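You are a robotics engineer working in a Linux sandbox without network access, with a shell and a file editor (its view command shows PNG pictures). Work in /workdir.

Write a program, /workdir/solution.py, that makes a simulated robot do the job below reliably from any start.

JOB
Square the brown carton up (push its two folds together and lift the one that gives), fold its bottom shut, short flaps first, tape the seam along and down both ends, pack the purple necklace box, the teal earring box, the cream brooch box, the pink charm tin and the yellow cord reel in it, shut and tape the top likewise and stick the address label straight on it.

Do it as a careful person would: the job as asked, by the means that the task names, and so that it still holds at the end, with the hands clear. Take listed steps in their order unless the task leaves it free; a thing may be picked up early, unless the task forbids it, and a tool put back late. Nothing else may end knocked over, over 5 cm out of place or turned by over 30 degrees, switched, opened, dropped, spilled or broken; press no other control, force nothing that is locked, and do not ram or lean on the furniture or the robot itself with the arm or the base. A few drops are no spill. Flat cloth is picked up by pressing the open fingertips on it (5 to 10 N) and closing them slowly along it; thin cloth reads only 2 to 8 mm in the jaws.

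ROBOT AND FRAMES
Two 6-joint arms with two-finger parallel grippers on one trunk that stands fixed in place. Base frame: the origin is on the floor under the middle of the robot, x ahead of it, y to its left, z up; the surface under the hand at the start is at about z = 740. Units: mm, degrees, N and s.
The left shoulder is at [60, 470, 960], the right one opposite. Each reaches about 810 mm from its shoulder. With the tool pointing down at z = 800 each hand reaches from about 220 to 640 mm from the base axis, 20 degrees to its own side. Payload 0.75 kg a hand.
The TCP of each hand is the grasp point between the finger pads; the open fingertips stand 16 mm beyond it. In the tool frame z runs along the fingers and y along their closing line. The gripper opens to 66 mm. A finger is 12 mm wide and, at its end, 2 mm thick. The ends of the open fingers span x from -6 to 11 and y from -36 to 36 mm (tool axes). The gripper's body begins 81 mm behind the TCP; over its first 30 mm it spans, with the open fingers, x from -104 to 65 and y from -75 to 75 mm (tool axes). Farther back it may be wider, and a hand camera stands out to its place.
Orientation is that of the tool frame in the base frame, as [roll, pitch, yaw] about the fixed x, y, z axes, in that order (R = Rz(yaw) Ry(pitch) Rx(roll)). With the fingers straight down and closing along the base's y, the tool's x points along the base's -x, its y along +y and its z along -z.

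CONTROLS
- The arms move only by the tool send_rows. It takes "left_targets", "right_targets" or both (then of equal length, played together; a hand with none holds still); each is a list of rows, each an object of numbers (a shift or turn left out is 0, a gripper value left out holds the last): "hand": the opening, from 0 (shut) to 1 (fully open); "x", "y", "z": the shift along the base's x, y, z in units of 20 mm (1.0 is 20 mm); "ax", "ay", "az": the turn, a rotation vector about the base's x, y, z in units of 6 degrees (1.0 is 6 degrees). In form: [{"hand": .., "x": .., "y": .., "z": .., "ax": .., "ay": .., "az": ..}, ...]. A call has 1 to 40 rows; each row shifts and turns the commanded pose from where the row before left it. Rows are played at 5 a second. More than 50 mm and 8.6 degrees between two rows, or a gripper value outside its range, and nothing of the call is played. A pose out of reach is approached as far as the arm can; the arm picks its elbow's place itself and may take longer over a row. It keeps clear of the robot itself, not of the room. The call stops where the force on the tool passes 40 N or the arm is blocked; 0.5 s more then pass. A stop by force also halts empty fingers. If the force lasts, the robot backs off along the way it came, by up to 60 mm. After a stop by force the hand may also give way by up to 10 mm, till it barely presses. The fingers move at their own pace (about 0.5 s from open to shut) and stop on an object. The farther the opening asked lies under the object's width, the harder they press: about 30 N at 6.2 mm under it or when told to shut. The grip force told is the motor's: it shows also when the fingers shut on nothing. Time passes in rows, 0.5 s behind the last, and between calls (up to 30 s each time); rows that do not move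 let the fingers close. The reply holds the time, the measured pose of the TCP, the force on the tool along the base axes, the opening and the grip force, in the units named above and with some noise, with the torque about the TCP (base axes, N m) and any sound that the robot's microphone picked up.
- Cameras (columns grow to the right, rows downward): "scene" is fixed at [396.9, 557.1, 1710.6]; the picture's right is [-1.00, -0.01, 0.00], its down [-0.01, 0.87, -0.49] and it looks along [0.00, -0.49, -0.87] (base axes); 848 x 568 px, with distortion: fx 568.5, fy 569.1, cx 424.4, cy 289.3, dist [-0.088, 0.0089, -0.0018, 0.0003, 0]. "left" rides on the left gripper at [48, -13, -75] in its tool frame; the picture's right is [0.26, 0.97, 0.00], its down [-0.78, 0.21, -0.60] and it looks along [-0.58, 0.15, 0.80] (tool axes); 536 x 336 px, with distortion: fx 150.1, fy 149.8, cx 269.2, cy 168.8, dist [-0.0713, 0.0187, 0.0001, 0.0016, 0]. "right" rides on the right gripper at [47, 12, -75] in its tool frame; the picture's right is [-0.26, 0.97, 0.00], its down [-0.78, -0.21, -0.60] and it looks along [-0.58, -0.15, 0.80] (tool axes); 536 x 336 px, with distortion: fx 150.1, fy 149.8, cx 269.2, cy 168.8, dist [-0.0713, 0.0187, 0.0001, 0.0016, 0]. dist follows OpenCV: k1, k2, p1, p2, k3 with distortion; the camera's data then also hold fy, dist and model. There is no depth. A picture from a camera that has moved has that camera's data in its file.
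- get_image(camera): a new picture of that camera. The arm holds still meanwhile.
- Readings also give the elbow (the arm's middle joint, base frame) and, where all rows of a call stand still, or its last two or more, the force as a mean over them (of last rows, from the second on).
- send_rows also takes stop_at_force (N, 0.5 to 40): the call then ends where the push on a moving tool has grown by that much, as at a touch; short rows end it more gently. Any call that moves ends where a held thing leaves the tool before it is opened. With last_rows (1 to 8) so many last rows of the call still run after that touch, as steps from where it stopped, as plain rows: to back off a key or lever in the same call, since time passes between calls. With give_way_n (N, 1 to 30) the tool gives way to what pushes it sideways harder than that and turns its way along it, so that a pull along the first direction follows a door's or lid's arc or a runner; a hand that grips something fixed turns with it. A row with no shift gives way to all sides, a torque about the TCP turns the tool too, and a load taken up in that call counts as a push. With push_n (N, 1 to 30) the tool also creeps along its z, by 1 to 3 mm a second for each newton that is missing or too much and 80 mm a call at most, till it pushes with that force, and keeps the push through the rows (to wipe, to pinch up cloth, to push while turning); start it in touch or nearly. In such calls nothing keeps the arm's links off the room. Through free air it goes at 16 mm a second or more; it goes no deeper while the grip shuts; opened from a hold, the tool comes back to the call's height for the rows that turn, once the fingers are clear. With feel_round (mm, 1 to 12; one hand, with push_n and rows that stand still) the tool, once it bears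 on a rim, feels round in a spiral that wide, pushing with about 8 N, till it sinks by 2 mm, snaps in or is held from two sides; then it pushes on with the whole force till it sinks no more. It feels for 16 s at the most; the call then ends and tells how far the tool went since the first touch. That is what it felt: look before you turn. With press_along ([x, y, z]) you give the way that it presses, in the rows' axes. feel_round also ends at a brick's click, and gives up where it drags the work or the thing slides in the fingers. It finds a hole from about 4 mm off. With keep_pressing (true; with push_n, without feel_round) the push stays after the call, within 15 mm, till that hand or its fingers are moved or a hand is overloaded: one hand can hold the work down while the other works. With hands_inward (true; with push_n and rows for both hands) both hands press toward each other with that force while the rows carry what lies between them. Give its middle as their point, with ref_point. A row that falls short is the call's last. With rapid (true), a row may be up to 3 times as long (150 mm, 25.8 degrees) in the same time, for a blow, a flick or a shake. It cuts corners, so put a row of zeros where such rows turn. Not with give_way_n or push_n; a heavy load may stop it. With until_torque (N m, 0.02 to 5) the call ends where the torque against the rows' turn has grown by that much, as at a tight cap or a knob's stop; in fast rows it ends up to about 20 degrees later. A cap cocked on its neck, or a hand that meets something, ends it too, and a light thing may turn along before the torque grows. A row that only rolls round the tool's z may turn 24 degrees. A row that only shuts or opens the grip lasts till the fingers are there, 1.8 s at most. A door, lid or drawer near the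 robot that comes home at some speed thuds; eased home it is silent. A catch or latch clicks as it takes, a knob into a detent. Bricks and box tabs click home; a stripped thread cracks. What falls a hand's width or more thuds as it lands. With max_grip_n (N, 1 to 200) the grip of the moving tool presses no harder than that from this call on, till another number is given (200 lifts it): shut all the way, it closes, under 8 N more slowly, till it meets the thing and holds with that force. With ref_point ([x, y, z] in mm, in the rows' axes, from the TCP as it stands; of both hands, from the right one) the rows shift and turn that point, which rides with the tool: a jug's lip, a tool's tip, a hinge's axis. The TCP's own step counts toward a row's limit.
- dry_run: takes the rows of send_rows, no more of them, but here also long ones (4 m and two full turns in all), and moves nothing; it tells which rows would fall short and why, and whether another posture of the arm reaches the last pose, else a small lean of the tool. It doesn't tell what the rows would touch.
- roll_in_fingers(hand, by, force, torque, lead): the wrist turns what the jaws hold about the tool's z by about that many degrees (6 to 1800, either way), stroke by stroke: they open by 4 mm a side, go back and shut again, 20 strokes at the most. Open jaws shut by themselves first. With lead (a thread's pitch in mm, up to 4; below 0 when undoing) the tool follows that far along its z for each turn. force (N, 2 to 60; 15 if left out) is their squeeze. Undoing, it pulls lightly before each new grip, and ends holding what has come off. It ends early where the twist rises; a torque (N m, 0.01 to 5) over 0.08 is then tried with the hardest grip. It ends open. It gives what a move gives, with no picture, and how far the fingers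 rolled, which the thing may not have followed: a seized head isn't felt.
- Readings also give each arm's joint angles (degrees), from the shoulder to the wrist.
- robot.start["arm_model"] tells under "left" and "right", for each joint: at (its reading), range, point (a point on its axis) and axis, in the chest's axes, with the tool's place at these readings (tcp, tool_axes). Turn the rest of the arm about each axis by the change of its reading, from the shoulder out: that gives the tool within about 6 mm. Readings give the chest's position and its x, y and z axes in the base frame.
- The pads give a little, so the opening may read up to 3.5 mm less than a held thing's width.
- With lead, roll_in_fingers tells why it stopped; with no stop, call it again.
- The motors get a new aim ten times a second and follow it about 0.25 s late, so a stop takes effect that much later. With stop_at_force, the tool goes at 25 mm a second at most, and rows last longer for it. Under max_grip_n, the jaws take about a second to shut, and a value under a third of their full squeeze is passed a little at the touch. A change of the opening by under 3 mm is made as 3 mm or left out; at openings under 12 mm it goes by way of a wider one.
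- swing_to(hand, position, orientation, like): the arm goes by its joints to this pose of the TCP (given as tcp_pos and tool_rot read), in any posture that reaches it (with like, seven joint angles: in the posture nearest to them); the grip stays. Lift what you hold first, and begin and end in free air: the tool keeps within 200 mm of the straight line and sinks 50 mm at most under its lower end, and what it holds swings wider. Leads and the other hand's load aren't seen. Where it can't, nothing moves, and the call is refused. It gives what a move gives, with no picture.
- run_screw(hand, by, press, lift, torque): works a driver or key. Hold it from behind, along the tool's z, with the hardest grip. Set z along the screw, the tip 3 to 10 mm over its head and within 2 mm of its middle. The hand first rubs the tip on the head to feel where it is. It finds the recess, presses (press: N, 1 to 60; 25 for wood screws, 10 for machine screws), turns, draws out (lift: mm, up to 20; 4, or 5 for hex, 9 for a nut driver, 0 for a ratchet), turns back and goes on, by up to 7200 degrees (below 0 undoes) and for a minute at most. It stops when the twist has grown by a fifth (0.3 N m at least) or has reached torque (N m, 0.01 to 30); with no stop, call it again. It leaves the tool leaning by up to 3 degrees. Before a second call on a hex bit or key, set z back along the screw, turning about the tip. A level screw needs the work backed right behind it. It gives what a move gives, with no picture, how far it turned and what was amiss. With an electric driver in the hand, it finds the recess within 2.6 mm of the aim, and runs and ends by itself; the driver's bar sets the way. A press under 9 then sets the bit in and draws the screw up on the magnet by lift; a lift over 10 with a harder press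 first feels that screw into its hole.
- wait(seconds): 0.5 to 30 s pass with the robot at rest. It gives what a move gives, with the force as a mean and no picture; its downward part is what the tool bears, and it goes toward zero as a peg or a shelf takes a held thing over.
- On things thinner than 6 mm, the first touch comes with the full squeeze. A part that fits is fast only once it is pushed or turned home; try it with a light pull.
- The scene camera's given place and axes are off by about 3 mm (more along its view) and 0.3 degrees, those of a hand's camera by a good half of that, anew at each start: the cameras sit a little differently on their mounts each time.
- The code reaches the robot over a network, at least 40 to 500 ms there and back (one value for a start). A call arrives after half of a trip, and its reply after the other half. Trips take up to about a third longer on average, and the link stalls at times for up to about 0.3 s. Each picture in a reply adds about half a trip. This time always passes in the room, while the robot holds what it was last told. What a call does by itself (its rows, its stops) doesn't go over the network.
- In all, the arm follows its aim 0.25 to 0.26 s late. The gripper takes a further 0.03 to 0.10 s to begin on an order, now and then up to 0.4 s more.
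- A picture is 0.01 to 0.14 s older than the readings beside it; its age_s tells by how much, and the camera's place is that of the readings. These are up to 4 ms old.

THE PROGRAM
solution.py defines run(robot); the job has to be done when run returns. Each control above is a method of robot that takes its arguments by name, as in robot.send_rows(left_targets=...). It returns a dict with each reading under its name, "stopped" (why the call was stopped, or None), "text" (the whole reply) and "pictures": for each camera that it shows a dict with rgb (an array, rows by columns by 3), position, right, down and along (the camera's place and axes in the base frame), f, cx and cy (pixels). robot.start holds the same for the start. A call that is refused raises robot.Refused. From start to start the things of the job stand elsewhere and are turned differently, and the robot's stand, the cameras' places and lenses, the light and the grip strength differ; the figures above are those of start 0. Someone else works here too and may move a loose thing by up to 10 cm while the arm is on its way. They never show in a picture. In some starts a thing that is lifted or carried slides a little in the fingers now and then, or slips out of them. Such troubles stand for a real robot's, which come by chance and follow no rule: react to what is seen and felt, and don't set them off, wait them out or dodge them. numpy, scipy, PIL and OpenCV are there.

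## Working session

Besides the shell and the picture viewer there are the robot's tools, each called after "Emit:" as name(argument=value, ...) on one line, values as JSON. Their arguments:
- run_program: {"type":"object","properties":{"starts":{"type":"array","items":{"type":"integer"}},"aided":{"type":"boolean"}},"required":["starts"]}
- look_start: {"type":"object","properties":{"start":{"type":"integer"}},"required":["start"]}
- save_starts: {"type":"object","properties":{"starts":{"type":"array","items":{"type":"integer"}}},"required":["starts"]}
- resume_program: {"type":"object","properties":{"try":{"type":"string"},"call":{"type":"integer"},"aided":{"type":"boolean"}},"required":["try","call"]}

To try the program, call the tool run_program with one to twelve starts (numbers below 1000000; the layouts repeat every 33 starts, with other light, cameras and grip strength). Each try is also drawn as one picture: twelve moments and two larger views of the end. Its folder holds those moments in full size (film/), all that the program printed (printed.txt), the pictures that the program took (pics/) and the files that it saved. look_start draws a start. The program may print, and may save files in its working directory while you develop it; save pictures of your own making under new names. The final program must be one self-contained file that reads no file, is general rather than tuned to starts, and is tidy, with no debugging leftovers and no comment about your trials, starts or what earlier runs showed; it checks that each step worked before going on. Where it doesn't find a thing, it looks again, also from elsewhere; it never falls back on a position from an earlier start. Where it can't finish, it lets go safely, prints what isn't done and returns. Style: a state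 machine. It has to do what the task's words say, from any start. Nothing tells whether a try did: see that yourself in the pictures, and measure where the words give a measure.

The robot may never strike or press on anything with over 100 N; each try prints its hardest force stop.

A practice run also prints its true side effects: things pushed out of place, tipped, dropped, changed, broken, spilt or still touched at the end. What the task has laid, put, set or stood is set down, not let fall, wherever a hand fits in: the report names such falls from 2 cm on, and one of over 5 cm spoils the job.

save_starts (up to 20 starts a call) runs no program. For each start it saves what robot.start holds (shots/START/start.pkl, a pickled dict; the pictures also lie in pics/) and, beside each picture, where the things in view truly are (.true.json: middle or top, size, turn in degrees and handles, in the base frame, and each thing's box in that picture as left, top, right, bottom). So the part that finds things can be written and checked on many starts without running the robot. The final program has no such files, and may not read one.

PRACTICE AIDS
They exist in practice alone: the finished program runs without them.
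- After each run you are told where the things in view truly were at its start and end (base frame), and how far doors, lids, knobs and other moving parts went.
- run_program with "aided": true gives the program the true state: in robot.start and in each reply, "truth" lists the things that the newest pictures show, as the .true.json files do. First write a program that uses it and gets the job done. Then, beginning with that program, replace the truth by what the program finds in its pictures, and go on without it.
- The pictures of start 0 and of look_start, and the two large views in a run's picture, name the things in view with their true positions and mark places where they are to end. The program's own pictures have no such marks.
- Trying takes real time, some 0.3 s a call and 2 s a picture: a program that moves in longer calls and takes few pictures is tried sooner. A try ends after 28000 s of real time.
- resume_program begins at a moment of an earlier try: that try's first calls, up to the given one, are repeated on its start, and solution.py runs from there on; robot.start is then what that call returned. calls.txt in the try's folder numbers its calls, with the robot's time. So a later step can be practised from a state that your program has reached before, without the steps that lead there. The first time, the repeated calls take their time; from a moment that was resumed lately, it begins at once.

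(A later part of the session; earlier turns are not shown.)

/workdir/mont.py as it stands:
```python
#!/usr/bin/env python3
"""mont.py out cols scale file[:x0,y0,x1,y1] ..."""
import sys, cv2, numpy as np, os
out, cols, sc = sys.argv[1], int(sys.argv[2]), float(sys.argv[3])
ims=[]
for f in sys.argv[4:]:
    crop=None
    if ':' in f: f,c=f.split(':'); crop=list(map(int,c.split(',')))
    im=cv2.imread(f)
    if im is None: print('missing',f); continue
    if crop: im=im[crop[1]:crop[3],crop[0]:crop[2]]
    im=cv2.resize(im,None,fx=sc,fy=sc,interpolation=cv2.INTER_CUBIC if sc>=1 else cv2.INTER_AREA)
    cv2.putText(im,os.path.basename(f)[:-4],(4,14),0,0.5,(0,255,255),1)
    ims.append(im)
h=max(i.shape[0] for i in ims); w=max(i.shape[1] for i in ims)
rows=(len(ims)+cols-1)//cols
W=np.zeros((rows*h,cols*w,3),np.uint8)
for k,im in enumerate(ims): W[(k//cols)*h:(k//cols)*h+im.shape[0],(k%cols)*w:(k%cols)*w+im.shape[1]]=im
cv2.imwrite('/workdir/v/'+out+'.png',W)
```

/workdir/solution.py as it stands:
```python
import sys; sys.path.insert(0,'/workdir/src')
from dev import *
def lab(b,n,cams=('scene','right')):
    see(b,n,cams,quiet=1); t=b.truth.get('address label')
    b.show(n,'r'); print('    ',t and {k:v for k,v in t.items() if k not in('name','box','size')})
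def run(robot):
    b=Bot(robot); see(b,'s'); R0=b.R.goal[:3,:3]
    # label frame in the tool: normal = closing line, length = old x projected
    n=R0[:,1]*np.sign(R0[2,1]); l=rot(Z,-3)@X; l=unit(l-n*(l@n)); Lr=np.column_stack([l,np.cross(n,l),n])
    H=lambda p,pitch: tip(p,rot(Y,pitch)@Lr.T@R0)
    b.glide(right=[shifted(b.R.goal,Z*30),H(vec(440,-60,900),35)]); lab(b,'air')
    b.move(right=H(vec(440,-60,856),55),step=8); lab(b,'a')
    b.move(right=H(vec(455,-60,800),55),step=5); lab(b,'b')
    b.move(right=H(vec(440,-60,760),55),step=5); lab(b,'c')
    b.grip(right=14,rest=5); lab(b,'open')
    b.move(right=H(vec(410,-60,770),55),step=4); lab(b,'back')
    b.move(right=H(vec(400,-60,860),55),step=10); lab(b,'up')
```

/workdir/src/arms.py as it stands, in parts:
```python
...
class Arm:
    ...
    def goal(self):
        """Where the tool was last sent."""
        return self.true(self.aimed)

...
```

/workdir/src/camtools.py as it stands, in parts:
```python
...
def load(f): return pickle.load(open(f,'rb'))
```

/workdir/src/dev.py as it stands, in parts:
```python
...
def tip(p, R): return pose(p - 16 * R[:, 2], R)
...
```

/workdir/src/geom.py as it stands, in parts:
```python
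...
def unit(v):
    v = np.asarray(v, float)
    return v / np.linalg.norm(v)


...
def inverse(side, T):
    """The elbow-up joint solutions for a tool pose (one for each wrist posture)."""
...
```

Emit:
resume_program(try="050_start0", call=28, aided=true)

```text
start 0: the program crashed; ended at 50 s after 1 calls; force stops 0; side effects: order label is still touched; picture: runs/052_start0/film.png
truly, at the start (base frame, mm): brown carton middle [484.0, 89.0, 742.0], turned -87.0 degrees; purple necklace box middle [355.0, 327.0, 765.0], turned 92.0 degrees; teal earring box middle [459.0, 288.0, 767.0], turned 92.0 degrees; cream brooch box middle [451.0, 381.0, 766.0], turned 92.0 degrees; pink charm tin middle [558.0, 296.0, 768.0], turned 95.0 degrees; yellow cord reel middle [551.0, 390.0, 769.0], turned 95.0 degrees; address label middle [405.0, -452.0, 815.0], turned -93.0 degrees; brown carton back bottom flap middle [402.0, -65.0, 751.0], turned to 0.0 degrees (shut 90.0, open 0.0); brown carton back wall middle [491.0, -61.0, 751.0], turned to 178.0 degrees (shut 90.0, open 0.0); brown carton front bottom flap middle [396.0, 85.0, 742.0], turned to 0.0 degrees (shut 90.0, open 0.0); brown carton left bottom flap middle [398.0, 120.0, 748.0], turned to 0.0 degrees (shut 90.0, open 0.0); brown carton back top flap middle [580.0, -57.0, 751.0], turned to 0.0 degrees (shut 90.0, open 0.0); brown carton left wall middle [483.0, 124.0, 748.0], turned to 2.0 degrees (shut 90.0, open 0.0); red tape gun middle [450.0, -293.0, 769.0], turned -3.0 degrees; grey project board middle [460.0, 336.0, 745.0], turned 95.0 degrees; brown carton front top flap middle [573.0, 92.0, 742.0], turned to 0.0 degrees (shut 90.0, open 0.0)
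truly, at the end (base frame, mm): brown carton middle [484.0, 89.0, 742.0], turned -87.0 degrees; purple necklace box middle [355.0, 327.0, 765.0], turned 92.0 degrees; brown carton inside top [440.0, 87.0, 818.0], turned -87.0 degrees; teal earring box middle [459.0, 288.0, 767.0], turned 92.0 degrees; cream brooch box middle [451.0, 381.0, 766.0], turned 92.0 degrees; pink charm tin middle [558.0, 296.0, 768.0], turned 95.0 degrees; yellow cord reel middle [551.0, 390.0, 769.0], turned 95.0 degrees; address label middle [425.0, -326.0, 899.0], turned -102.0 degrees; red tape gun middle [450.0, -293.0, 769.0], turned -3.0 degrees; label feeder middle [431.0, -453.0, 777.0], turned -93.0 degrees; brown carton back bottom flap middle [402.0, -65.0, 751.0], turned to 0.0 degrees (shut 90.0, open 0.0); brown carton right wall middle [493.0, -96.0, 744.0], turned to 2.0 degrees (shut 90.0, open 0.0); brown carton back wall middle [491.0, -61.0, 751.0], turned to 178.0 degrees (shut 90.0, open 0.0); grey project board middle [460.0, 336.0, 745.0], turned 95.0 degrees; brown carton back top flap middle [580.0, -57.0, 751.0], turned to 0.0 degrees (shut 90.0, open 0.0); brown carton left bottom flap middle [398.0, 120.0, 748.0], turned to 0.0 degrees (shut 90.0, open 0.0)
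truly, parts that move: brown carton back bottom flap turns from 90 (shut) to 0 (open) degrees: 0 at the start, 0 to 0 on the way, 0 at the end; brown carton back wall turns from 90 (shut) to 0 (open) degrees: 178 at the start, 178 to 178 on the way, 178 at the end; brown carton front bottom flap turns from 90 (shut) to 0 (open) degrees: 0 at the start, 0 to 0 on the way, 0 at the end; brown carton left bottom flap turns from 90 (shut) to 0 (open) degrees: 0 at the start, 0 to 0 on the way, 0 at the end; brown carton back top flap turns from 90 (shut) to 0 (open) degrees: 0 at the start, 0 to 0 on the way, 0 at the end; brown carton left wall turns from 90 (shut) to 0 (open) degrees: 2 at the start, 2 to 2 on the way, 2 at the end; brown carton front top flap turns from 90 (shut) to 0 (open) degrees: 0 at the start, 0 to 0 on the way, 0 at the end; brown carton right bottom flap turns from 90 (shut) to 0 (open) degrees: -0 at the start, -0 to -0 on the way, -0 at the end
    s c=488,14,746 x=-0.05,1.00,0.00 z=1.00,0.05,0.00 th=2.0 B=0,0,0,-0 T=0,0,0,0 err=0.7
Traceback (most recent call last):
  File "solution.py", line 11, in run
    b.glide(right=[shifted(b.R.goal,Z*30),H(vec(440,-60,900),35)]); lab(b,'air')
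    ~~~~~~~^^^^^^^^^^^^^^^^^^^^^^^^^^^^^^^^^^^^^^^^^^^^^^^^^^^^^^^
  File "/workdir/src/arms.py", line 200, in glide
    raise Trouble(f"the {s} hand cannot reach {np.round(T[:3, 3])}")
arms.Trouble: the right hand cannot reach [431. -49. 907.]
```

```bash
cd /workdir; sed -i 's/,-60,/,-125,/g' solution.py; python3 mont.py m 1 3.5 start0/pics/000_scene.png:50,110,320,430; python3 -c "
import cv2
a=cv2.imread('v/m.png'); cv2.imwrite('v/m.png',cv2.rotate(a,cv2.ROTATE_90_CLOCKWISE))"; ls runs/0*/ | grep -i -E "sheet|easel" | head
```

```text
(no output)
```

Emit:
resume_program(try="050_start0", call=28, aided=true)

```text
start 0: the program crashed; ended at 50 s after 1 calls; force stops 0; side effects: order label is still touched; picture: runs/053_start0/film.png
truly, at the start (base frame, mm): brown carton middle [484.0, 89.0, 742.0], turned -87.0 degrees; purple necklace box middle [355.0, 327.0, 765.0], turned 92.0 degrees; teal earring box middle [459.0, 288.0, 767.0], turned 92.0 degrees; cream brooch box middle [451.0, 381.0, 766.0], turned 92.0 degrees; pink charm tin middle [558.0, 296.0, 768.0], turned 95.0 degrees; yellow cord reel middle [551.0, 390.0, 769.0], turned 95.0 degrees; address label middle [405.0, -452.0, 815.0], turned -93.0 degrees; brown carton back bottom flap middle [402.0, -65.0, 751.0], turned to 0.0 degrees (shut 90.0, open 0.0); brown carton back wall middle [491.0, -61.0, 751.0], turned to 178.0 degrees (shut 90.0, open 0.0); brown carton front bottom flap middle [396.0, 85.0, 742.0], turned to 0.0 degrees (shut 90.0, open 0.0); brown carton left bottom flap middle [398.0, 120.0, 748.0], turned to 0.0 degrees (shut 90.0, open 0.0); brown carton back top flap middle [580.0, -57.0, 751.0], turned to 0.0 degrees (shut 90.0,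 open 0.0); brown carton left wall middle [483.0, 124.0, 748.0], turned to 2.0 degrees (shut 90.0, open 0.0); red tape gun middle [450.0, -293.0, 769.0], turned -3.0 degrees; grey project board middle [460.0, 336.0, 745.0], turned 95.0 degrees; brown carton front top flap middle [573.0, 92.0, 742.0], turned to 0.0 degrees (shut 90.0, open 0.0)
truly, at the end (base frame, mm): brown carton middle [484.0, 89.0, 742.0], turned -87.0 degrees; purple necklace box middle [355.0, 327.0, 765.0], turned 92.0 degrees; brown carton inside top [440.0, 87.0, 818.0], turned -87.0 degrees; teal earring box middle [459.0, 288.0, 767.0], turned 92.0 degrees; cream brooch box middle [451.0, 381.0, 766.0], turned 92.0 degrees; pink charm tin middle [558.0, 296.0, 768.0], turned 95.0 degrees; yellow cord reel middle [551.0, 390.0, 769.0], turned 95.0 degrees; address label middle [425.0, -326.0, 899.0], turned -102.0 degrees; red tape gun middle [450.0, -293.0, 769.0], turned -3.0 degrees; label feeder middle [431.0, -453.0, 777.0], turned -93.0 degrees; brown carton back bottom flap middle [402.0, -65.0, 751.0], turned to 0.0 degrees (shut 90.0, open 0.0); brown carton right wall middle [493.0, -96.0, 744.0], turned to 2.0 degrees (shut 90.0, open 0.0); brown carton back wall middle [491.0, -61.0, 751.0], turned to 178.0 degrees (shut 90.0, open 0.0); grey project board middle [460.0, 336.0, 745.0], turned 95.0 degrees; brown carton back top flap middle [580.0, -57.0, 751.0], turned to 0.0 degrees (shut 90.0, open 0.0); brown carton left bottom flap middle [398.0, 120.0, 748.0], turned to 0.0 degrees (shut 90.0, open 0.0)
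truly, parts that move: brown carton back bottom flap turns from 90 (shut) to 0 (open) degrees: 0 at the start, 0 to 0 on the way, 0 at the end; brown carton back wall turns from 90 (shut) to 0 (open) degrees: 178 at the start, 178 to 178 on the way, 178 at the end; brown carton front bottom flap turns from 90 (shut) to 0 (open) degrees: 0 at the start, 0 to 0 on the way, 0 at the end; brown carton left bottom flap turns from 90 (shut) to 0 (open) degrees: 0 at the start, 0 to 0 on the way, 0 at the end; brown carton back top flap turns from 90 (shut) to 0 (open) degrees: 0 at the start, 0 to 0 on the way, 0 at the end; brown carton left wall turns from 90 (shut) to 0 (open) degrees: 2 at the start, 2 to 2 on the way, 2 at the end; brown carton front top flap turns from 90 (shut) to 0 (open) degrees: 0 at the start, 0 to 0 on the way, 0 at the end; brown carton right wall turns from 90 (shut) to 0 (open) degrees: 2 at the start, 2 to 2 on the way, 2 at the end
    s c=488,14,746 x=-0.04,1.00,-0.00 z=1.00,0.04,0.00 th=2.0 B=0,0,0,0 T=0,0,0,0 err=0.6
Traceback (most recent call last):
  File "solution.py", line 11, in run
    b.glide(right=[shifted(b.R.goal,Z*30),H(vec(440,-125,900),35)]); lab(b,'air')
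    ~~~~~~~^^^^^^^^^^^^^^^^^^^^^^^^^^^^^^^^^^^^^^^^^^^^^^^^^^^^^^^^
  File "/workdir/src/arms.py", line 200, in glide
    raise Trouble(f"the {s} hand cannot reach {np.round(T[:3, 3])}")
arms.Trouble: the right hand cannot reach [ 431. -114.  907.]
```

```bash
cd /workdir; cat > exp/t1.py <<'E'
import sys; sys.path.insert(0,'/workdir/src')
from dev import *
d=pickle.load(open('/workdir/runs/050_start0/p3_s.pkl','rb')); R=d['arm']['right']; R0=R.goal[:3,:3]
n=R0[:,1]*np.sign(R0[2,1]); l=rot(Z,-3)@X; l=unit(l-n*(l@n)); Lr=np.column_stack([l,np.cross(n,l),n])
H=lambda p,pitch: tip(p,rot(Y,pitch)@Lr.T@R0)
print(R.q)
for p,a in (((440,-125,900),35),((440,-125,856),55),((440,-125,760),55),((400,-60,850),35)):
    T=H(vec(*p),a); print(T[:3,2]*100,inverse('right',T))
E
python3 exp/t1.py
```

```text
[  56.2   11.4  120.3  -65.6   76.  -141.4]
[ 58.8 -69.6 -41.2] [array([  62.9,   52.7,   57.7,  -58.8,  100.7, -177.5]), array([  62.9,   52.7,   57.7,  121.2, -100.7,    2.5])]
[ 41.2 -69.6 -58.8] [array([ 59.6,  58.2,  48.1, -46.4, 102.2, 165.9]), array([  59.6,   58.2,   48.1,  133.6, -102.2,  -14.1])]
[ 41.2 -69.6 -58.8] [array([ 59.6,  69. ,  45.6, -45.4,  96.4, 171.9]), array([ 59.6,  69. ,  45.6, 134.6, -96.4,  -8.1])]
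[ 58.8 -69.6 -41.2] [array([ 69.2,  72.6,  27.7, -58.7, 111.2, 176.7]), array([  69.2,   72.6,   27.7,  121.3, -111.2,   -3.3])]
```

View /workdir/v/m.png

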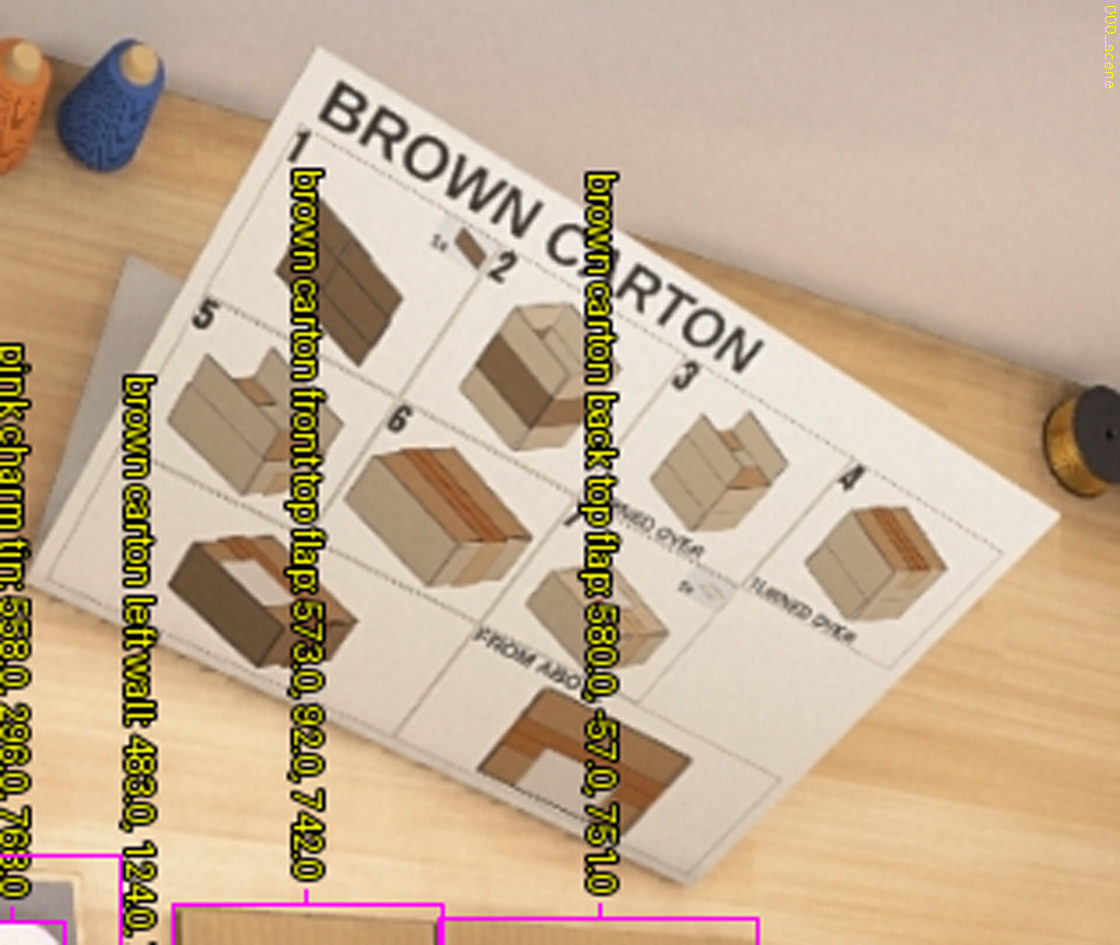

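```bash
cd /workdir; for r in 033 035 036 037 038 040 042; do echo "#### $r"; tail -n +3 runs/${r}_start0/solution.py; done; grep -v "^ *$" runs/035_start0/printed.txt | cut -c1-190 | tail -32
```

```text
#### 033
def run(robot):
    b=Bot(robot)
    A=rot(Z,93)@X
    f=vec(9,0,16)
    L=lambda p,l=23: place(f,p,aim(-Z*cosd(l)-A*sind(l),x=-A)); R=lambda p,l=23: place(f,p,aim(-Z*cosd(l)+A*sind(l),x=A))
    mid=(apply(b.L.at,f)+apply(b.R.at,f))/2; print(apply(b.L.at,f),apply(b.R.at,f))
    for th,F,l in ((15,14,23),(25,9,23),(35,5,24),(45,2,26),(60,0,30),(80,0,35),(100,0,40)):
        D=math.sqrt(220**2+150**2+66000*cosd(th)); h=33000*sind(th)/D; mid[2]=743+h
        st=b.move(left=L(mid+A*(D-5)/2,l),right=R(mid-A*(D-5)/2,l),push=dict(left=-A*F,right=A*F),step=6,turn=3); b.show(th); c=see(b,'a%d'%th)
        if st: break
    see(b,'h',('left','right'))
    mid[2]+=60; mid[0]-=50
    b.move(left=L(mid+A*(D-8)/2,l),right=R(mid-A*(D-8)/2,l),step=6); b.show('up'); see(b,'up')
    for l in (60,80):
        b.move(left=L(mid+A*(D-10)/2,l),right=R(mid-A*(D-10)/2,l),step=8,turn=3); b.show(l); see(b,'l%d'%l,('scene','left','right'))
#### 035
def run(robot):
    b=Bot(robot)
    f=vec(9,0,16); A=rot(Z,92)@X
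    def hands(m,th,rho,ll,lr,slack=0):
        p=dict(left=m+(A*cosd(rho)+Z*sind(rho))*220+A*slack/2,right=m+(-A*cosd(th-rho)+Z*sind(th-rho))*150-A*slack/2)
        return {s:place(f,p[s],aim(-Z*cosd(l)-A*SIDE[s]*sind(l),x=-A*SIDE[s]*cosd(l)+Z*sind(l))) for s,l in (('left',ll),('right',lr))}
    level=lambda th: math.degrees(math.atan2(150*sind(th),220+150*cosd(th)))
    m=apply(b.L.goal,f)-A*220*cosd(level(100)); m[2]=743
    for th,l,dy in ((112,42,20),(124,45,40),(136,48,60)):
        b.move(**hands(m-A*dy,th,level(th),l,l,-5),step=6,turn=3); b.show(th); see(b,'a%d'%th)
    for th,rho,l,dy in ((124,36,48,70),(114,28,46,80),(106,20,44,90),(100,12,42,100),(96,6,42,110),(92,1.5,42,110)):
        b.move(**hands(m-A*dy,th,rho,l,l,-5),step=6,turn=3); b.show(th); see(b,'b%d'%th)
    b.move(left=shifted(b.L.goal,A*25),step=4); see(b,'lfree')
    b.move(right=shifted(b.R.goal,-A*25),step=4); see(b,'rfree1')
    b.move(right=shifted(b.R.goal,-A*50),left=shifted(b.L.goal,A*20+Z*60),step=6); b.show('end'); see(b,'rfree2')
#### 036
def run(robot):
    b=Bot(robot); c=see(b,'s')
    G={s:flap_grip(c,BOTTOM,s,30,18,0) for s in SIDE}; back={s:shifted(G[s],-G[s][:3,2]*60) for s in SIDE}
    b.move(left=shifted(b.L.goal,Z*110+Y*20),right=shifted(b.R.goal,Z*30))
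    b.glide(**{s:[shifted(back[s],Z*60+Y*SIDE[s]*110-X*30),shifted(back[s],Z*20),back[s]] for s in SIDE},jaws=dict(left=40,right=40)); b.show('back'); c=see(b,'back')
    b.free(**G,step=10); b.grip(left=0,right=0); b.show('grip'); c=see(b,'grip',('scene','left','right'))
    g={s:inv(c.flap(BOTTOM,s,0))@b.arm[s].goal for s in SIDE}
    def hold(d): return {s:d.flap(BOTTOM,s,0)@g[s] for s in SIDE}
    R0=np.column_stack([Y,Z,X])
    for a,x in ((0,470),(20,455),(45,420),(70,385),(90,370)):
        z=740+127*sind(a)+78.5*cosd(a)+8
        b.move(**hold(c.copy(pose((x,-20,z),rot(Y,a)@R0),90)),step=12,turn=4); b.show(a); see(b,'a%d'%a)
    b.move(**hold(c.copy(pose((x,-20,866),rot(Y,a)@R0),90)),step=4); see(b,'down')
    b.grip(left=30,right=30); b.move(**{s:shifted(b.arm[s].goal,-b.arm[s].goal[:3,2]*50) for s in SIDE},step=10); b.show('free'); see(b,'free',('scene','left','right'))
#### 037
def run(robot):
    b=Bot(robot); c=see(b,'s')
    b.grip(left=30,right=30)
    def push(s,a,r,lean=15,out=4):
        F=c.flap(BOTTOM,s,a); n=c.wall(s)[:3,1]
        return tip(apply(F,(0,out,r)),aim(-Z*cosd(lean)-n*sind(lean),x=-X))
    b.move(**{s:[push(s,0,55,0,0),push(s,0,100,5,0)] for s in SIDE},step=10,turn=5); see(b,'free')
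    b.move(**{s:[push(s,0,100,15,30),push(s,0,55,15,25)] for s in SIDE},jaws=dict(left=0,right=0),step=10); b.show('out')
    a0=0
    for a1 in (40,100,120,140):
        angles=np.linspace(a0,a1,1+int((a1-a0)/8)); 
        b.move(**{s:[push(s,a,np.interp(a,(0,90),(55,48)),np.interp(a,(90,140),(15,10))) for a in angles] for s in SIDE},step=8); b.show(a1); see(b,'in%d'%a1,('scene','left','right'))
        a0=a1-55
        b.move(**{s:[push(s,a,np.interp(a,(0,90),(55,48))) for a in np.linspace(a1,a0,8)] for s in SIDE},step=8); b.show(a0); see(b,'out%d'%a1,('scene','left','right'))
#### 038
def run(robot):
    b=Bot(robot); c=see(b,'s')
    def push(s,a,r,lean=15,out=4):
        F=c.flap(BOTTOM,s,a); n=c.wall(s)[:3,1]
        return tip(apply(F,(0,out,r)),aim(-Z*cosd(lean)-n*sind(lean),x=-X))
    b.move(**{s:[push(s,a,50) for a in np.linspace(85,35,6)] for s in SIDE},step=8); b.show('free'); see(b,'free')
    b.call('wait',seconds=10); see(b,'later')
    for a1,r in ((150,42),(165,36)):
        b.move(**{s:[push(s,a,np.interp(a,(60,a1),(50,r)),np.interp(a,(90,140),(15,0 if a1>150 else 5))) for a in np.linspace(50,a1,14)] for s in SIDE},step=8); b.show(a1); see(b,'in%d'%a1,('scene','left','right'))
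        b.move(**{s:[push(s,a,np.interp(a,(60,a1),(50,r)),np.interp(a,(90,140),(15,0 if a1>150 else 5))) for a in np.linspace(a1,50,12)] for s in SIDE},step=8); b.show('out'); see(b,'out%d'%a1,('scene','left','right'))
#### 040
def run(robot):
    b=Bot(robot); c=see(b,'s')
    b.grip(right=40); T=pose(b.R.goal[:3,3],rot(Y,-35)@b.R.goal[:3,:3]); b.move(right=[T,shifted(T,Z*40)]); c=see(b,'turned')
    W=dict(right='front',left='back')
    def push(s,a,r=55,lean=20,out=2):
        F=c.flap(BOTTOM,W[s],a); n=c.wall(W[s])[:3,1]
        return tip(apply(F,(0,out,r)),aim(-Z*cosd(lean)-n*sind(lean),x=-X))
    b.glide(**{s:push(s,0,110,20,30) for s in SIDE},jaws=dict(left=0,right=0)); b.free(**{s:push(s,0,55,20,25) for s in SIDE},step=10); b.show('ready')
    a0=-10
    for a1 in (15,30,50,70,88):
        st=b.move(**{s:[push(s,a,np.interp(a,(0,90),(55,45)),np.interp(a,(0,90),(20,30))) for a in np.linspace(a0,a1,4)] for s in SIDE},step=6); b.show(a1); see(b,'in%d'%a1); a0=a1
        if st: break
    see(b,'e',('left','right'))
#### 042
def run(robot):
    b=Bot(robot); c=see(b,'s')
    b.move(left=shifted(b.L.goal,vec(0,150,60)),right=shifted(b.R.goal,vec(0,-30,60)))
    F=c.flap(BOTTOM,'front'); G=pose(apply(F,(0,0,FLAP-15))-Y*20,aim(-Z*cosd(20)+Y*sind(20),x=Y))
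    b.glide(right=shifted(G,Z*50),jaws=dict(right=40)); b.free(right=G,step=10); b.grip(right=0)
    g=inv(c.T)@b.R.goal; T1=pose((375,-40,867),rot(Z,90-heading(c.T[:3,0])+90)@c.T[:3,:3])
    b.move(right=[blend(c.T,T1,s)@g for s in np.linspace(0,1,10)[1:]],step=10,turn=4)
    b.grip(right=40); T=pose(b.R.goal[:3,3],rot(Y,-35)@b.R.goal[:3,:3]); b.move(right=[T,shifted(T,Z*40)]); c=see(b,'turned')
    W=dict(right='front',left='back')
    def push(s,a,r=55,lean=20,out=2):
        F=c.flap(BOTTOM,W[s],a); n=c.wall(W[s])[:3,1]
        return tip(apply(F,(0,out,r)),aim(-Z*cosd(lean)-n*sind(lean),x=-X))
    b.glide(**{s:push(s,0,110,20,30) for s in SIDE},jaws=dict(left=0,right=0)); b.free(**{s:push(s,0,55,20,25) for s in SIDE},step=10); b.show('ready')
    way=lambda a0,a1:{s:[push(s,a,np.interp(a,(0,90),(55,45)),np.interp(a,(0,90),(20,35))) for a in np.linspace(a0,a1,9)] for s in SIDE}
    b.move(**way(-10,98),step=6); b.show('shut'); see(b,'shut')
    b.move(**way(98,20),step=8); b.move(**{s:shifted(b.arm[s].goal,vec(0,60*SIDE[s],40)) for s in SIDE}); c=see(b,'rest')
    # fetch the gun
    t=b.mem['things']['red tape gun']; G=pose(t['centre'],rot(Z,t['yaw'])); g=pose((-46,-17,0),aim(-Z,x=-X))
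    b.glide(right=shifted(G@g,Z*100),jaws=dict(right=66)); b.free(right=G@g,step=12); b.grip(right=0); b.mem['grasp']=inv(G)@b.R.at
    b.move(right=shifted(b.R.goal,Z*40),step=8); b.R.weight=4; b.move(right=shifted(b.R.goal,Z*150),step=12); b.show('lifted'); see(b,'lifted'); regrasp(b)
[33] 112 | L p=475,126,891 e=5,5,-1 r=0,0,1 F=-13,14,4 j=66 | R p=481,-126,889 e=2,-3,-2 r=-0,-0,0 F=16,6,-4 j=66
    a112 c=484,-1,884 x=-0.03,0.76,0.65 z=1.00,0.04,-0.00 th=109.4 B=0,0,0,0 T=0,0,0,-0 err=0.8
[35] 124 | L p=479,103,898 e=8,7,2 r=-0,-0,1 F=-12,15,7 j=66 | R p=480,-122,896 e=2,-4,-0 r=0,-0,-0 F=11,5,-2 j=66
    a124 c=486,-10,891 x=-0.02,0.72,0.69 z=1.00,0.03,0.00 th=121.1 B=0,0,0,0 T=0,0,0,-0 err=0.7
[37] 136 | L p=481,84,906 e=9,9,9 r=-1,-1,1 F=-12,19,11 j=66 | R p=480,-113,898 e=2,-4,2 r=1,-0,-0 F=-7,-8,8 j=66
    a136 c=487,-15,898 x=-0.02,0.68,0.73 z=1.00,0.03,0.00 th=132.5 B=0,0,0,0 T=0,0,0,-0 err=0.6
[39] 124 | L p=475,87,873 e=4,5,-3 r=0,0,1 F=4,2,7 j=66 | R p=480,-132,898 e=1,0,2 r=1,-0,-0 F=14,8,-3 j=66
    b124 c=484,-22,883 x=-0.05,0.81,0.59 z=1.00,0.06,0.00 th=123.1 B=0,0,0,0 T=0,0,0,-0 err=0.7
[41] 114 | L p=475,95,848 e=4,7,-3 r=0,0,1 F=3,2,4 j=66 | R p=479,-148,899 e=-0,-2,2 r=0,0,0 F=15,5,-0 j=66
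    b114 c=484,-26,869 x=-0.05,0.88,0.47 z=1.00,0.05,-0.00 th=111.9 B=0,0,0,0 T=0,0,0,-0 err=0.5
[43] 106 | L p=474,98,817 e=3,8,-7 r=0,0,0 F=-8,10,5 j=66 | R p=479,-157,900 e=-0,-1,2 r=1,-0,0 F=14,6,-2 j=66
    b106 c=483,-29,853 x=-0.05,0.95,0.32 z=1.00,0.06,-0.00 th=102.9 B=0,0,0,0 T=0,0,0,-0 err=0.7
[45] 100 | L p=473,93,790 e=2,4,-5 r=0,0,0 F=-13,10,6 j=66 | R p=481,-162,901 e=1,-1,2 r=0,-0,-0 F=1,-1,-4 j=66
    b100 c=483,-35,841 x=-0.06,0.98,0.20 z=1.00,0.06,0.00 th=98.4 B=0,0,0,0 T=0,0,0,-0 err=0.8
[47] 96 | L p=473,86,769 e=1,3,-3 r=0,0,0 F=-10,9,6 j=66 | R p=478,-166,898 e=-2,0,-1 r=0,-0,0 F=14,6,-4 j=66
    b96 c=482,-39,830 x=-0.05,0.99,0.11 z=1.00,0.05,0.00 th=96.4 B=0,0,0,0 T=0,0,0,-0 err=0.8
[49] 92 | L p=472,86,753 e=1,2,-1 r=-0,0,0 F=-12,10,9 j=66 | R p=479,-166,898 e=-1,-1,-1 r=0,-0,0 F=6,2,-2 j=66
    b92 c=482,-39,823 x=-0.06,1.00,0.03 z=1.00,0.06,-0.00 th=92.9 B=0,0,0,0 T=0,0,0,-0 err=0.8
    lfree c=483,-39,819 x=-0.05,1.00,-0.00 z=1.00,0.05,-0.00 th=91.0 B=0,0,0,0 T=0,0,0,-0 err=0.8
    rfree1 c=483,-51,818 x=-0.05,1.00,0.00 z=1.00,0.05,0.00 th=81.8 B=0,0,0,0 T=0,0,0,-0 err=0.7
[55] end | L p=469,129,813 e=-0,0,-2 r=-0,0,-0 F=13,-8,-9 j=66 | R p=481,-240,895 e=-1,-0,-4 r=0,0,0 F=14,6,-6 j=66
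    rfree2 c=483,-54,818 x=-0.05,1.00,0.00 z=1.00,0.05,0.00 th=79.6 B=0,0,0,0 T=0,0,0,-0 err=0.7
```

```bash
cd /workdir; python3 - <<'E'
import pickle,numpy as np
np.set_printoptions(precision=2,suppress=True,linewidth=200)
A=[];H=[]
for s in range(40):
    st=pickle.load(open(f'shots/{s}/start.pkl','rb')); p=st['pictures']['scene']
    A.append([*p['position'],*p['along'],*p['right'],p['f']]); H.append([*st['left_tcp_pos'],*st['right_tcp_pos'],*st['left_joint angles'],*st['right_joint angles']])
A=np.array(A);H=np.array(H); print(A.min(0),A.max(0),sep='\n'); print(H.min(0),H.max(0),sep='\n'); print(st.keys()); print(st['arm_model']['left'])
E
```

```text
[-602.2  -324.3  1387.6    -0.05   -0.8    -0.96   -1.     -0.99    0.    519.2 ]
[ 496.7  1712.2  2287.4     0.61    0.35   -0.54    0.61    0.07    0.    707.7 ]
[ 250.3  151.1  975.6  269.  -124.9  948.8  -57.8  -10.9    0.    77.6   -0.1   73.2  -57.9   51.8   12.1    0.    19.7   -0.1   87.    51.8]
[ 461.9  772.6 1080.3  354.7    6.4 1079.5   50.8   11.3    0.   115.     0.1   94.2   50.6   64.2   48.1    0.    75.6    0.2  116.4   64.1]
dict_keys(['stopped', 'text', 't', 'left_tcp_pos', 'left_tool_rot', 'left_force', 'left_torque', 'left_finger_gap', 'left_gripper_force', 'left_joint angles', 'left_elbow', 'right_tcp_pos', 'right_tool_rot', 'right_force', 'right_torque', 'right_finger_gap', 'right_gripper_force', 'right_joint angles', 'right_elbow', 'chest position', 'chest axes', 'pictures', 'arm_model'])
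{'at': [28.9, 3.5, 0.0, 97.68, 0.02, 79.4, 28.83], 'range': [[-175.0, 175.0], [-104.0, 70.0], [0.0, 0.0], [2.0, 178.0], [-175.0, 175.0], [-105.0, 126.0], [-175.0, 175.0]], 'point': [[60.0, 470.0, -48.1], [60.0, 470.0, 0.0], [60.0, 470.0, 0.0], [128.1, 432.4, 295.8], [299.8, 337.6, 257.0], [385.7, 290.2, 237.6], [384.8, 290.7, 132.9]], 'axis': [[0.0, 0.0, -1.0], [0.4832, 0.8755, 0.0], [0.0, 0.0, 0.0], [0.4832, 0.8755, 0.0], [-0.8589, 0.4741, 0.194], [0.4832, 0.8755, -0.0003], [0.009, -0.0047, 0.9999]], 'slides': [False, False, False, False, False, False, False], 'tcp': [384.0, 291.1, 37.9], 'tool_axes': [[-1.0, 0.0003, 0.0082], [0.0004, 1.0, 0.0047], [-0.0082, 0.0047, -1.0]]}
```

```bash
cd /workdir
for r in 019 020; do echo "#### $r"; tail -n +3 runs/${r}_start0/solution.py;  grep -v "^ *$" runs/${r}_start0/printed.txt | cut -c1-200 | head -36; done; head -12 runs/033_start0/printed.txt | cut -c1-200
```

```text
#### 019
def run(robot):
    b=Bot(robot)
    c=vec(484,89,740); A=rot(Z,93)@X; H=np.cross(A,Z)
    RL=aim(-Z*cosd(17)-A*sind(17),y=A); RR=aim(-Z*cosd(20)+A*sind(20),y=A)
    fl=vec(2.5,33,16); fr=vec(2.5,-33,16)
    L=lambda p: place(fl,p,RL); R=lambda p: place(fr,p,RR)
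    tips=lambda: (apply(b.L.at,fl),apply(b.R.at,fr))
    pl=c+A*122; pr=c-A*272
    b.move(left=L(pl+Z*80),right=R(pr+Z*80))
    b.move(left=L(pl+Z*12),right=R(pr+Z*15),step=20)
    for d in (0,3,6):
        b.move(left=L(pl-Z*d),right=R(pr-Z*d),step=3); b.show(tips())
    zl=tips()[0][2]; zr=tips()[1][2]
    pl[2]=zl+3.5; pr[2]=zr+9
    b.move(left=L(pl),right=R(pr),step=4); print(tips())
    for k in range(3):
        e=[p-t for p,t in zip((pl,pr),tips())]
        b.move(left=shifted(b.L.goal,Z*e[0][2]*.9-A*3),right=shifted(b.R.goal,Z*e[1][2]*.9+A*3),step=3,rest=2); print(tips())
    b.move(left=shifted(b.L.goal,-A*3),right=shifted(b.R.goal,A*3),step=3,rest=2); print(tips())
    b.move(push=dict(left=-A*12,right=A*12),least=4); b.show(); b.look('c'); print(tips())
    for k,F in enumerate((16,20,24,28,32,36)):
        r=b.move(left=shifted(b.L.goal,-H*3),right=shifted(b.R.goal,-H*3+Z*5),push=dict(left=-A*F,right=A*F),least=4); b.show(F); b.look('a%d'%k)
        if r or b.truth['brown carton left wall']['now']>5 or tips()[0][1]-tips()[1][1]<350: break
    print(tips())
    b.look('a',('left','right','scene'))
[3] (array([475.6, 212.9, 741. ]), array([ 496.7, -184.4,  740.6])) | L p=480,186,766 e=-2,2,1 r=0,0,0 F=-8,5,13 j=66 | R p=498,-159,767 e=-1,-2,0 r=-0,0,-0 F=-12,-7,11 j=66
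[4] (array([475.8, 212.9, 740.8]), array([ 496.9, -184.2,  740.4])) | L p=480,186,766 e=-1,2,4 r=0,0,0 F=-12,7,16 j=66 | R p=498,-158,767 e=-1,-1,3 r=-0,0,-0 F=-17,-11,16 j=66
[5] (array([476. , 212.9, 740.7]), array([ 497. , -184. ,  740.6])) | L p=480,186,766 e=-1,2,7 r=-0,0,1 F=-15,10,21 j=66 | R p=499,-158,767 e=-0,-1,7 r=-0,1,-1 F=-22,-13,21 j=66
(array([475.2, 214.4, 741.8]), array([ 496.6, -185.1,  744.8]))
(array([479.4, 208.3, 747.3]), array([ 499.2, -181.2,  751.9]))
(array([478.5, 205.6, 742.2]), array([ 498.9, -175.9,  750.9]))
(array([478.1, 201.9, 742.7]), array([ 499.1, -173.8,  749. ]))
(array([477.9, 198.8, 742.2]), array([ 499. , -170.8,  749.1]))
[11]  | L p=480,169,767 e=-2,-3,-3 r=0,0,-1 F=-13,16,4 j=66 | R p=499,-142,775 e=0,3,-2 r=-0,-0,1 F=-6,-15,5 j=66
    c body [485  90 742] yaw -88.0 tilt 0 lw=2
(array([476.6, 196.1, 742.3]), array([ 498.2, -167.7,  749.3]))
[13] 16 | L p=476,169,767 e=-3,-3,-4 r=0,0,-1 F=17,2,-7 j=66 | R p=489,-142,777 e=-7,3,-5 r=-1,1,1 F=21,-0,-7 j=66
    a0 body [479  90 742] yaw -89.0 tilt 0 lw=2.7
[15] 20 | L p=473,168,767 e=-3,-3,-4 r=0,-0,-1 F=16,5,-7 j=66 | R p=487,-142,781 e=-5,3,-6 r=-1,1,1 F=18,-6,-9 j=66
    a1 body [477  89 742] yaw -88.0 tilt 0 lw=4.4
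[17] 24 | L p=469,168,766 e=-4,-3,-4 r=1,0,-1 F=17,9,-8 j=66 | R p=484,-141,788 e=-6,4,-4 r=-1,0,1 F=20,-6,-6 j=66
    a2 body [473  89 742] yaw -88.0 tilt 0 lw=7.1
(array([465.4, 195.2, 741.8]), array([ 483.1, -167.5,  762.2]))
    a body [473  89 742] yaw -88.0 tilt 0 lw=7.1
#### 020
def run(robot):
    b=Bot(robot)
    c=vec(484,89,740); A=rot(Z,93)@X; H=np.cross(A,Z)
    f=vec(9,0,16)
    L=lambda p,l=23: place(f,p,aim(-Z*cosd(l)-A*sind(l),x=-A)); R=lambda p,l=23: place(f,p,aim(-Z*cosd(l)+A*sind(l),x=A))
    tips=lambda: (apply(b.L.at,f),apply(b.R.at,f))
    pl=c+A*122; pr=c-A*272
    b.move(left=L(pl+Z*90),right=R(pr+Z*90))
    b.move(left=L(pl+Z*17),right=R(pr+Z*20),step=20)
    for d in (5,2,-1):
        b.move(left=L(pl+Z*d),right=R(pr+Z*d),step=3); b.show(tips())
    zl=tips()[0][2]-5; zr=tips()[1][2]-5
    pl[2]=zl+6.5; pr[2]=zr+9.5
    b.move(left=L(pl),right=R(pr),step=4); print(tips())
    for k in range(4):
        e=[p-t for p,t in zip((pl,pr),tips())]
        b.move(left=shifted(b.L.goal,Z*e[0][2]*.6-A*3),right=shifted(b.R.goal,Z*e[1][2]*.6+A*3),step=3,rest=2); print(tips())
    b.move(push=dict(left=-A*12,right=A*12),least=4); b.show(); b.look('c',('left','right','scene')); print(tips())
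    for k,F in enumerate((16,20,24,28,32,36)):
        r=b.move(left=shifted(b.L.goal,-H*3),right=shifted(b.R.goal,-H*3+Z*5),push=dict(left=-A*F,right=A*F),least=4); b.show(F); b.look('a%d'%k)
        if r or b.truth['brown carton left wall']['now']>5 or tips()[0][1]-tips()[1][1]<350: break
    print(tips())
[3] (array([477. , 211.9, 744. ]), array([ 496.2, -183.8,  745.8])) | L p=476,226,755 e=-1,1,-1 r=-0,0,-0 F=1,1,7 j=66 | R p=497,-198,757 e=-2,-1,1 r=0,1,-0 F=-18,-9,14 j=65
[4] (array([477.3, 211.9, 744. ]), array([ 496.7, -183.6,  745.6])) | L p=477,227,755 e=-0,1,2 r=-0,0,-0 F=-6,4,12 j=66 | R p=498,-198,757 e=-1,-1,4 r=0,0,-0 F=-22,-11,19 j=64
[5] (array([477.5, 212. , 743.8]), array([ 498.6, -183.2,  745.6])) | L p=477,227,755 e=-0,1,5 r=-0,0,0 F=-16,8,17 j=66 | R p=499,-198,757 e=0,-1,6 r=1,0,0 F=-27,-14,21 j=64
(array([476.8, 212.4, 743.9]), array([ 497.7, -185.1,  746.8]))
(array([479.2, 207.6, 747.3]), array([ 497.9, -181. ,  748.7]))
(array([478. , 205.1, 744. ]), array([ 496.7, -177.1,  749.4]))
(array([478.1, 204.6, 744. ]), array([ 499.5, -173.7,  752.4]))
(array([478.9, 201.9, 743.9]), array([ 499.1, -171.4,  749.6]))
[11]  | L p=476,211,755 e=-2,-3,-3 r=0,1,-0 F=-11,15,6 j=66 | R p=500,-183,761 e=1,2,-2 r=0,-0,0 F=-7,-13,4 j=66
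    c body [484  88 742] yaw -87.0 tilt 0 lw=2
(array([476.1, 196.2, 743.9]), array([ 498.9, -168.1,  749.6]))
[15] 16 | L p=474,211,755 e=-0,-3,-2 r=-0,0,-1 F=15,5,-8 j=66 | R p=490,-183,762 e=-5,2,-6 r=-0,1,0 F=18,-4,-10 j=66
    a0 body [482  88 743] yaw -87.0 tilt 0 lw=2.4
[17] 20 | L p=471,211,756 e=-1,-2,-2 r=-0,-0,-0 F=16,9,-8 j=66 | R p=487,-182,767 e=-5,3,-6 r=-0,1,0 F=18,-8,-8 j=66
    a1 body [479  88 743] yaw -87.0 tilt 1 lw=4.2
[19] 24 | L p=468,211,756 e=-1,-2,-2 r=0,-0,-0 F=17,14,-8 j=66 | R p=484,-182,772 e=-5,4,-6 r=-0,1,0 F=17,-11,-8 j=66
    a2 body [477  88 743] yaw -87.0 tilt 1 lw=6.4
(array([468.4, 196.5, 744.4]), array([ 483.2, -167.4,  761.2]))
[468.4 196.5 744.4] [ 483.2 -167.4  761.2]
[20] 15 | L p=463,211,774 e=-2,1,-4 r=0,0,-0 F=14,7,-9 j=66 | R p=484,-181,772 e=-2,-0,-5 r=-0,1,0 F=17,-6,-8 j=66
    a15 c=476,14,762 x=-0.05,0.99,0.09 z=1.00,0.05,0.01 th=11.4 B=0,0,0,0 T=0,0,0,-0 err=0.9
[22] 25 | L p=464,208,789 e=-2,1,-4 r=-0,0,-0 F=-2,9,-8 j=66 | R p=484,-179,786 e=-2,-1,-6 r=0,0,0 F=-0,-10,-11 j=66
    a25 c=476,14,777 x=-0.05,0.99,0.16 z=1.00,0.05,-0.00 th=21.4 B=0,0,0,0 T=0,0,0,-0 err=0.6
[24] 35 | L p=465,205,806 e=-1,1,-2 r=0,0,-0 F=2,5,-8 j=66 | R p=484,-176,801 e=-1,-1,-6 r=-0,0,0 F=-1,-6,-8 j=66
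    a35 c=477,14,793 x=-0.05,0.97,0.24 z=1.00,0.05,0.01 th=31.6 B=0,0,0,0 T=0,0,0,-0 err=0.7
[26] 45 | L p=467,200,820 e=0,2,-2 r=0,-0,-0 F=5,2,-7 j=66 | R p=484,-172,816 e=-1,-3,-6 r=-0,0,0 F=1,-3,-9 j=66
    a45 c=478,13,808 x=-0.05,0.95,0.30 z=1.00,0.05,0.01 th=41.5 B=0,0,0,0 T=0,0,0,-0 err=0.6
[28] 60 | L p=468,193,839 e=2,4,-2 r=0,0,-0 F=3,1,-7 j=66 | R p=487,-163,837 e=3,-4,-4 r=-0,-0,0 F=7,1,-8 j=66
    a60 c=481,14,829 x=-0.05,0.92,0.38 z=1.00,0.05,0.00 th=54.8 B=0,0,0,0 T=0,0,0,-0 err=0.6
[30] 80 | L p=470,175,861 e=3,3,-3 r=-0,0,-0 F=-2,4,-8 j=66 | R p=486,-147,859 e=2,-4,-5 r=-0,0,0 F=-0,-4,-8 j=66
```

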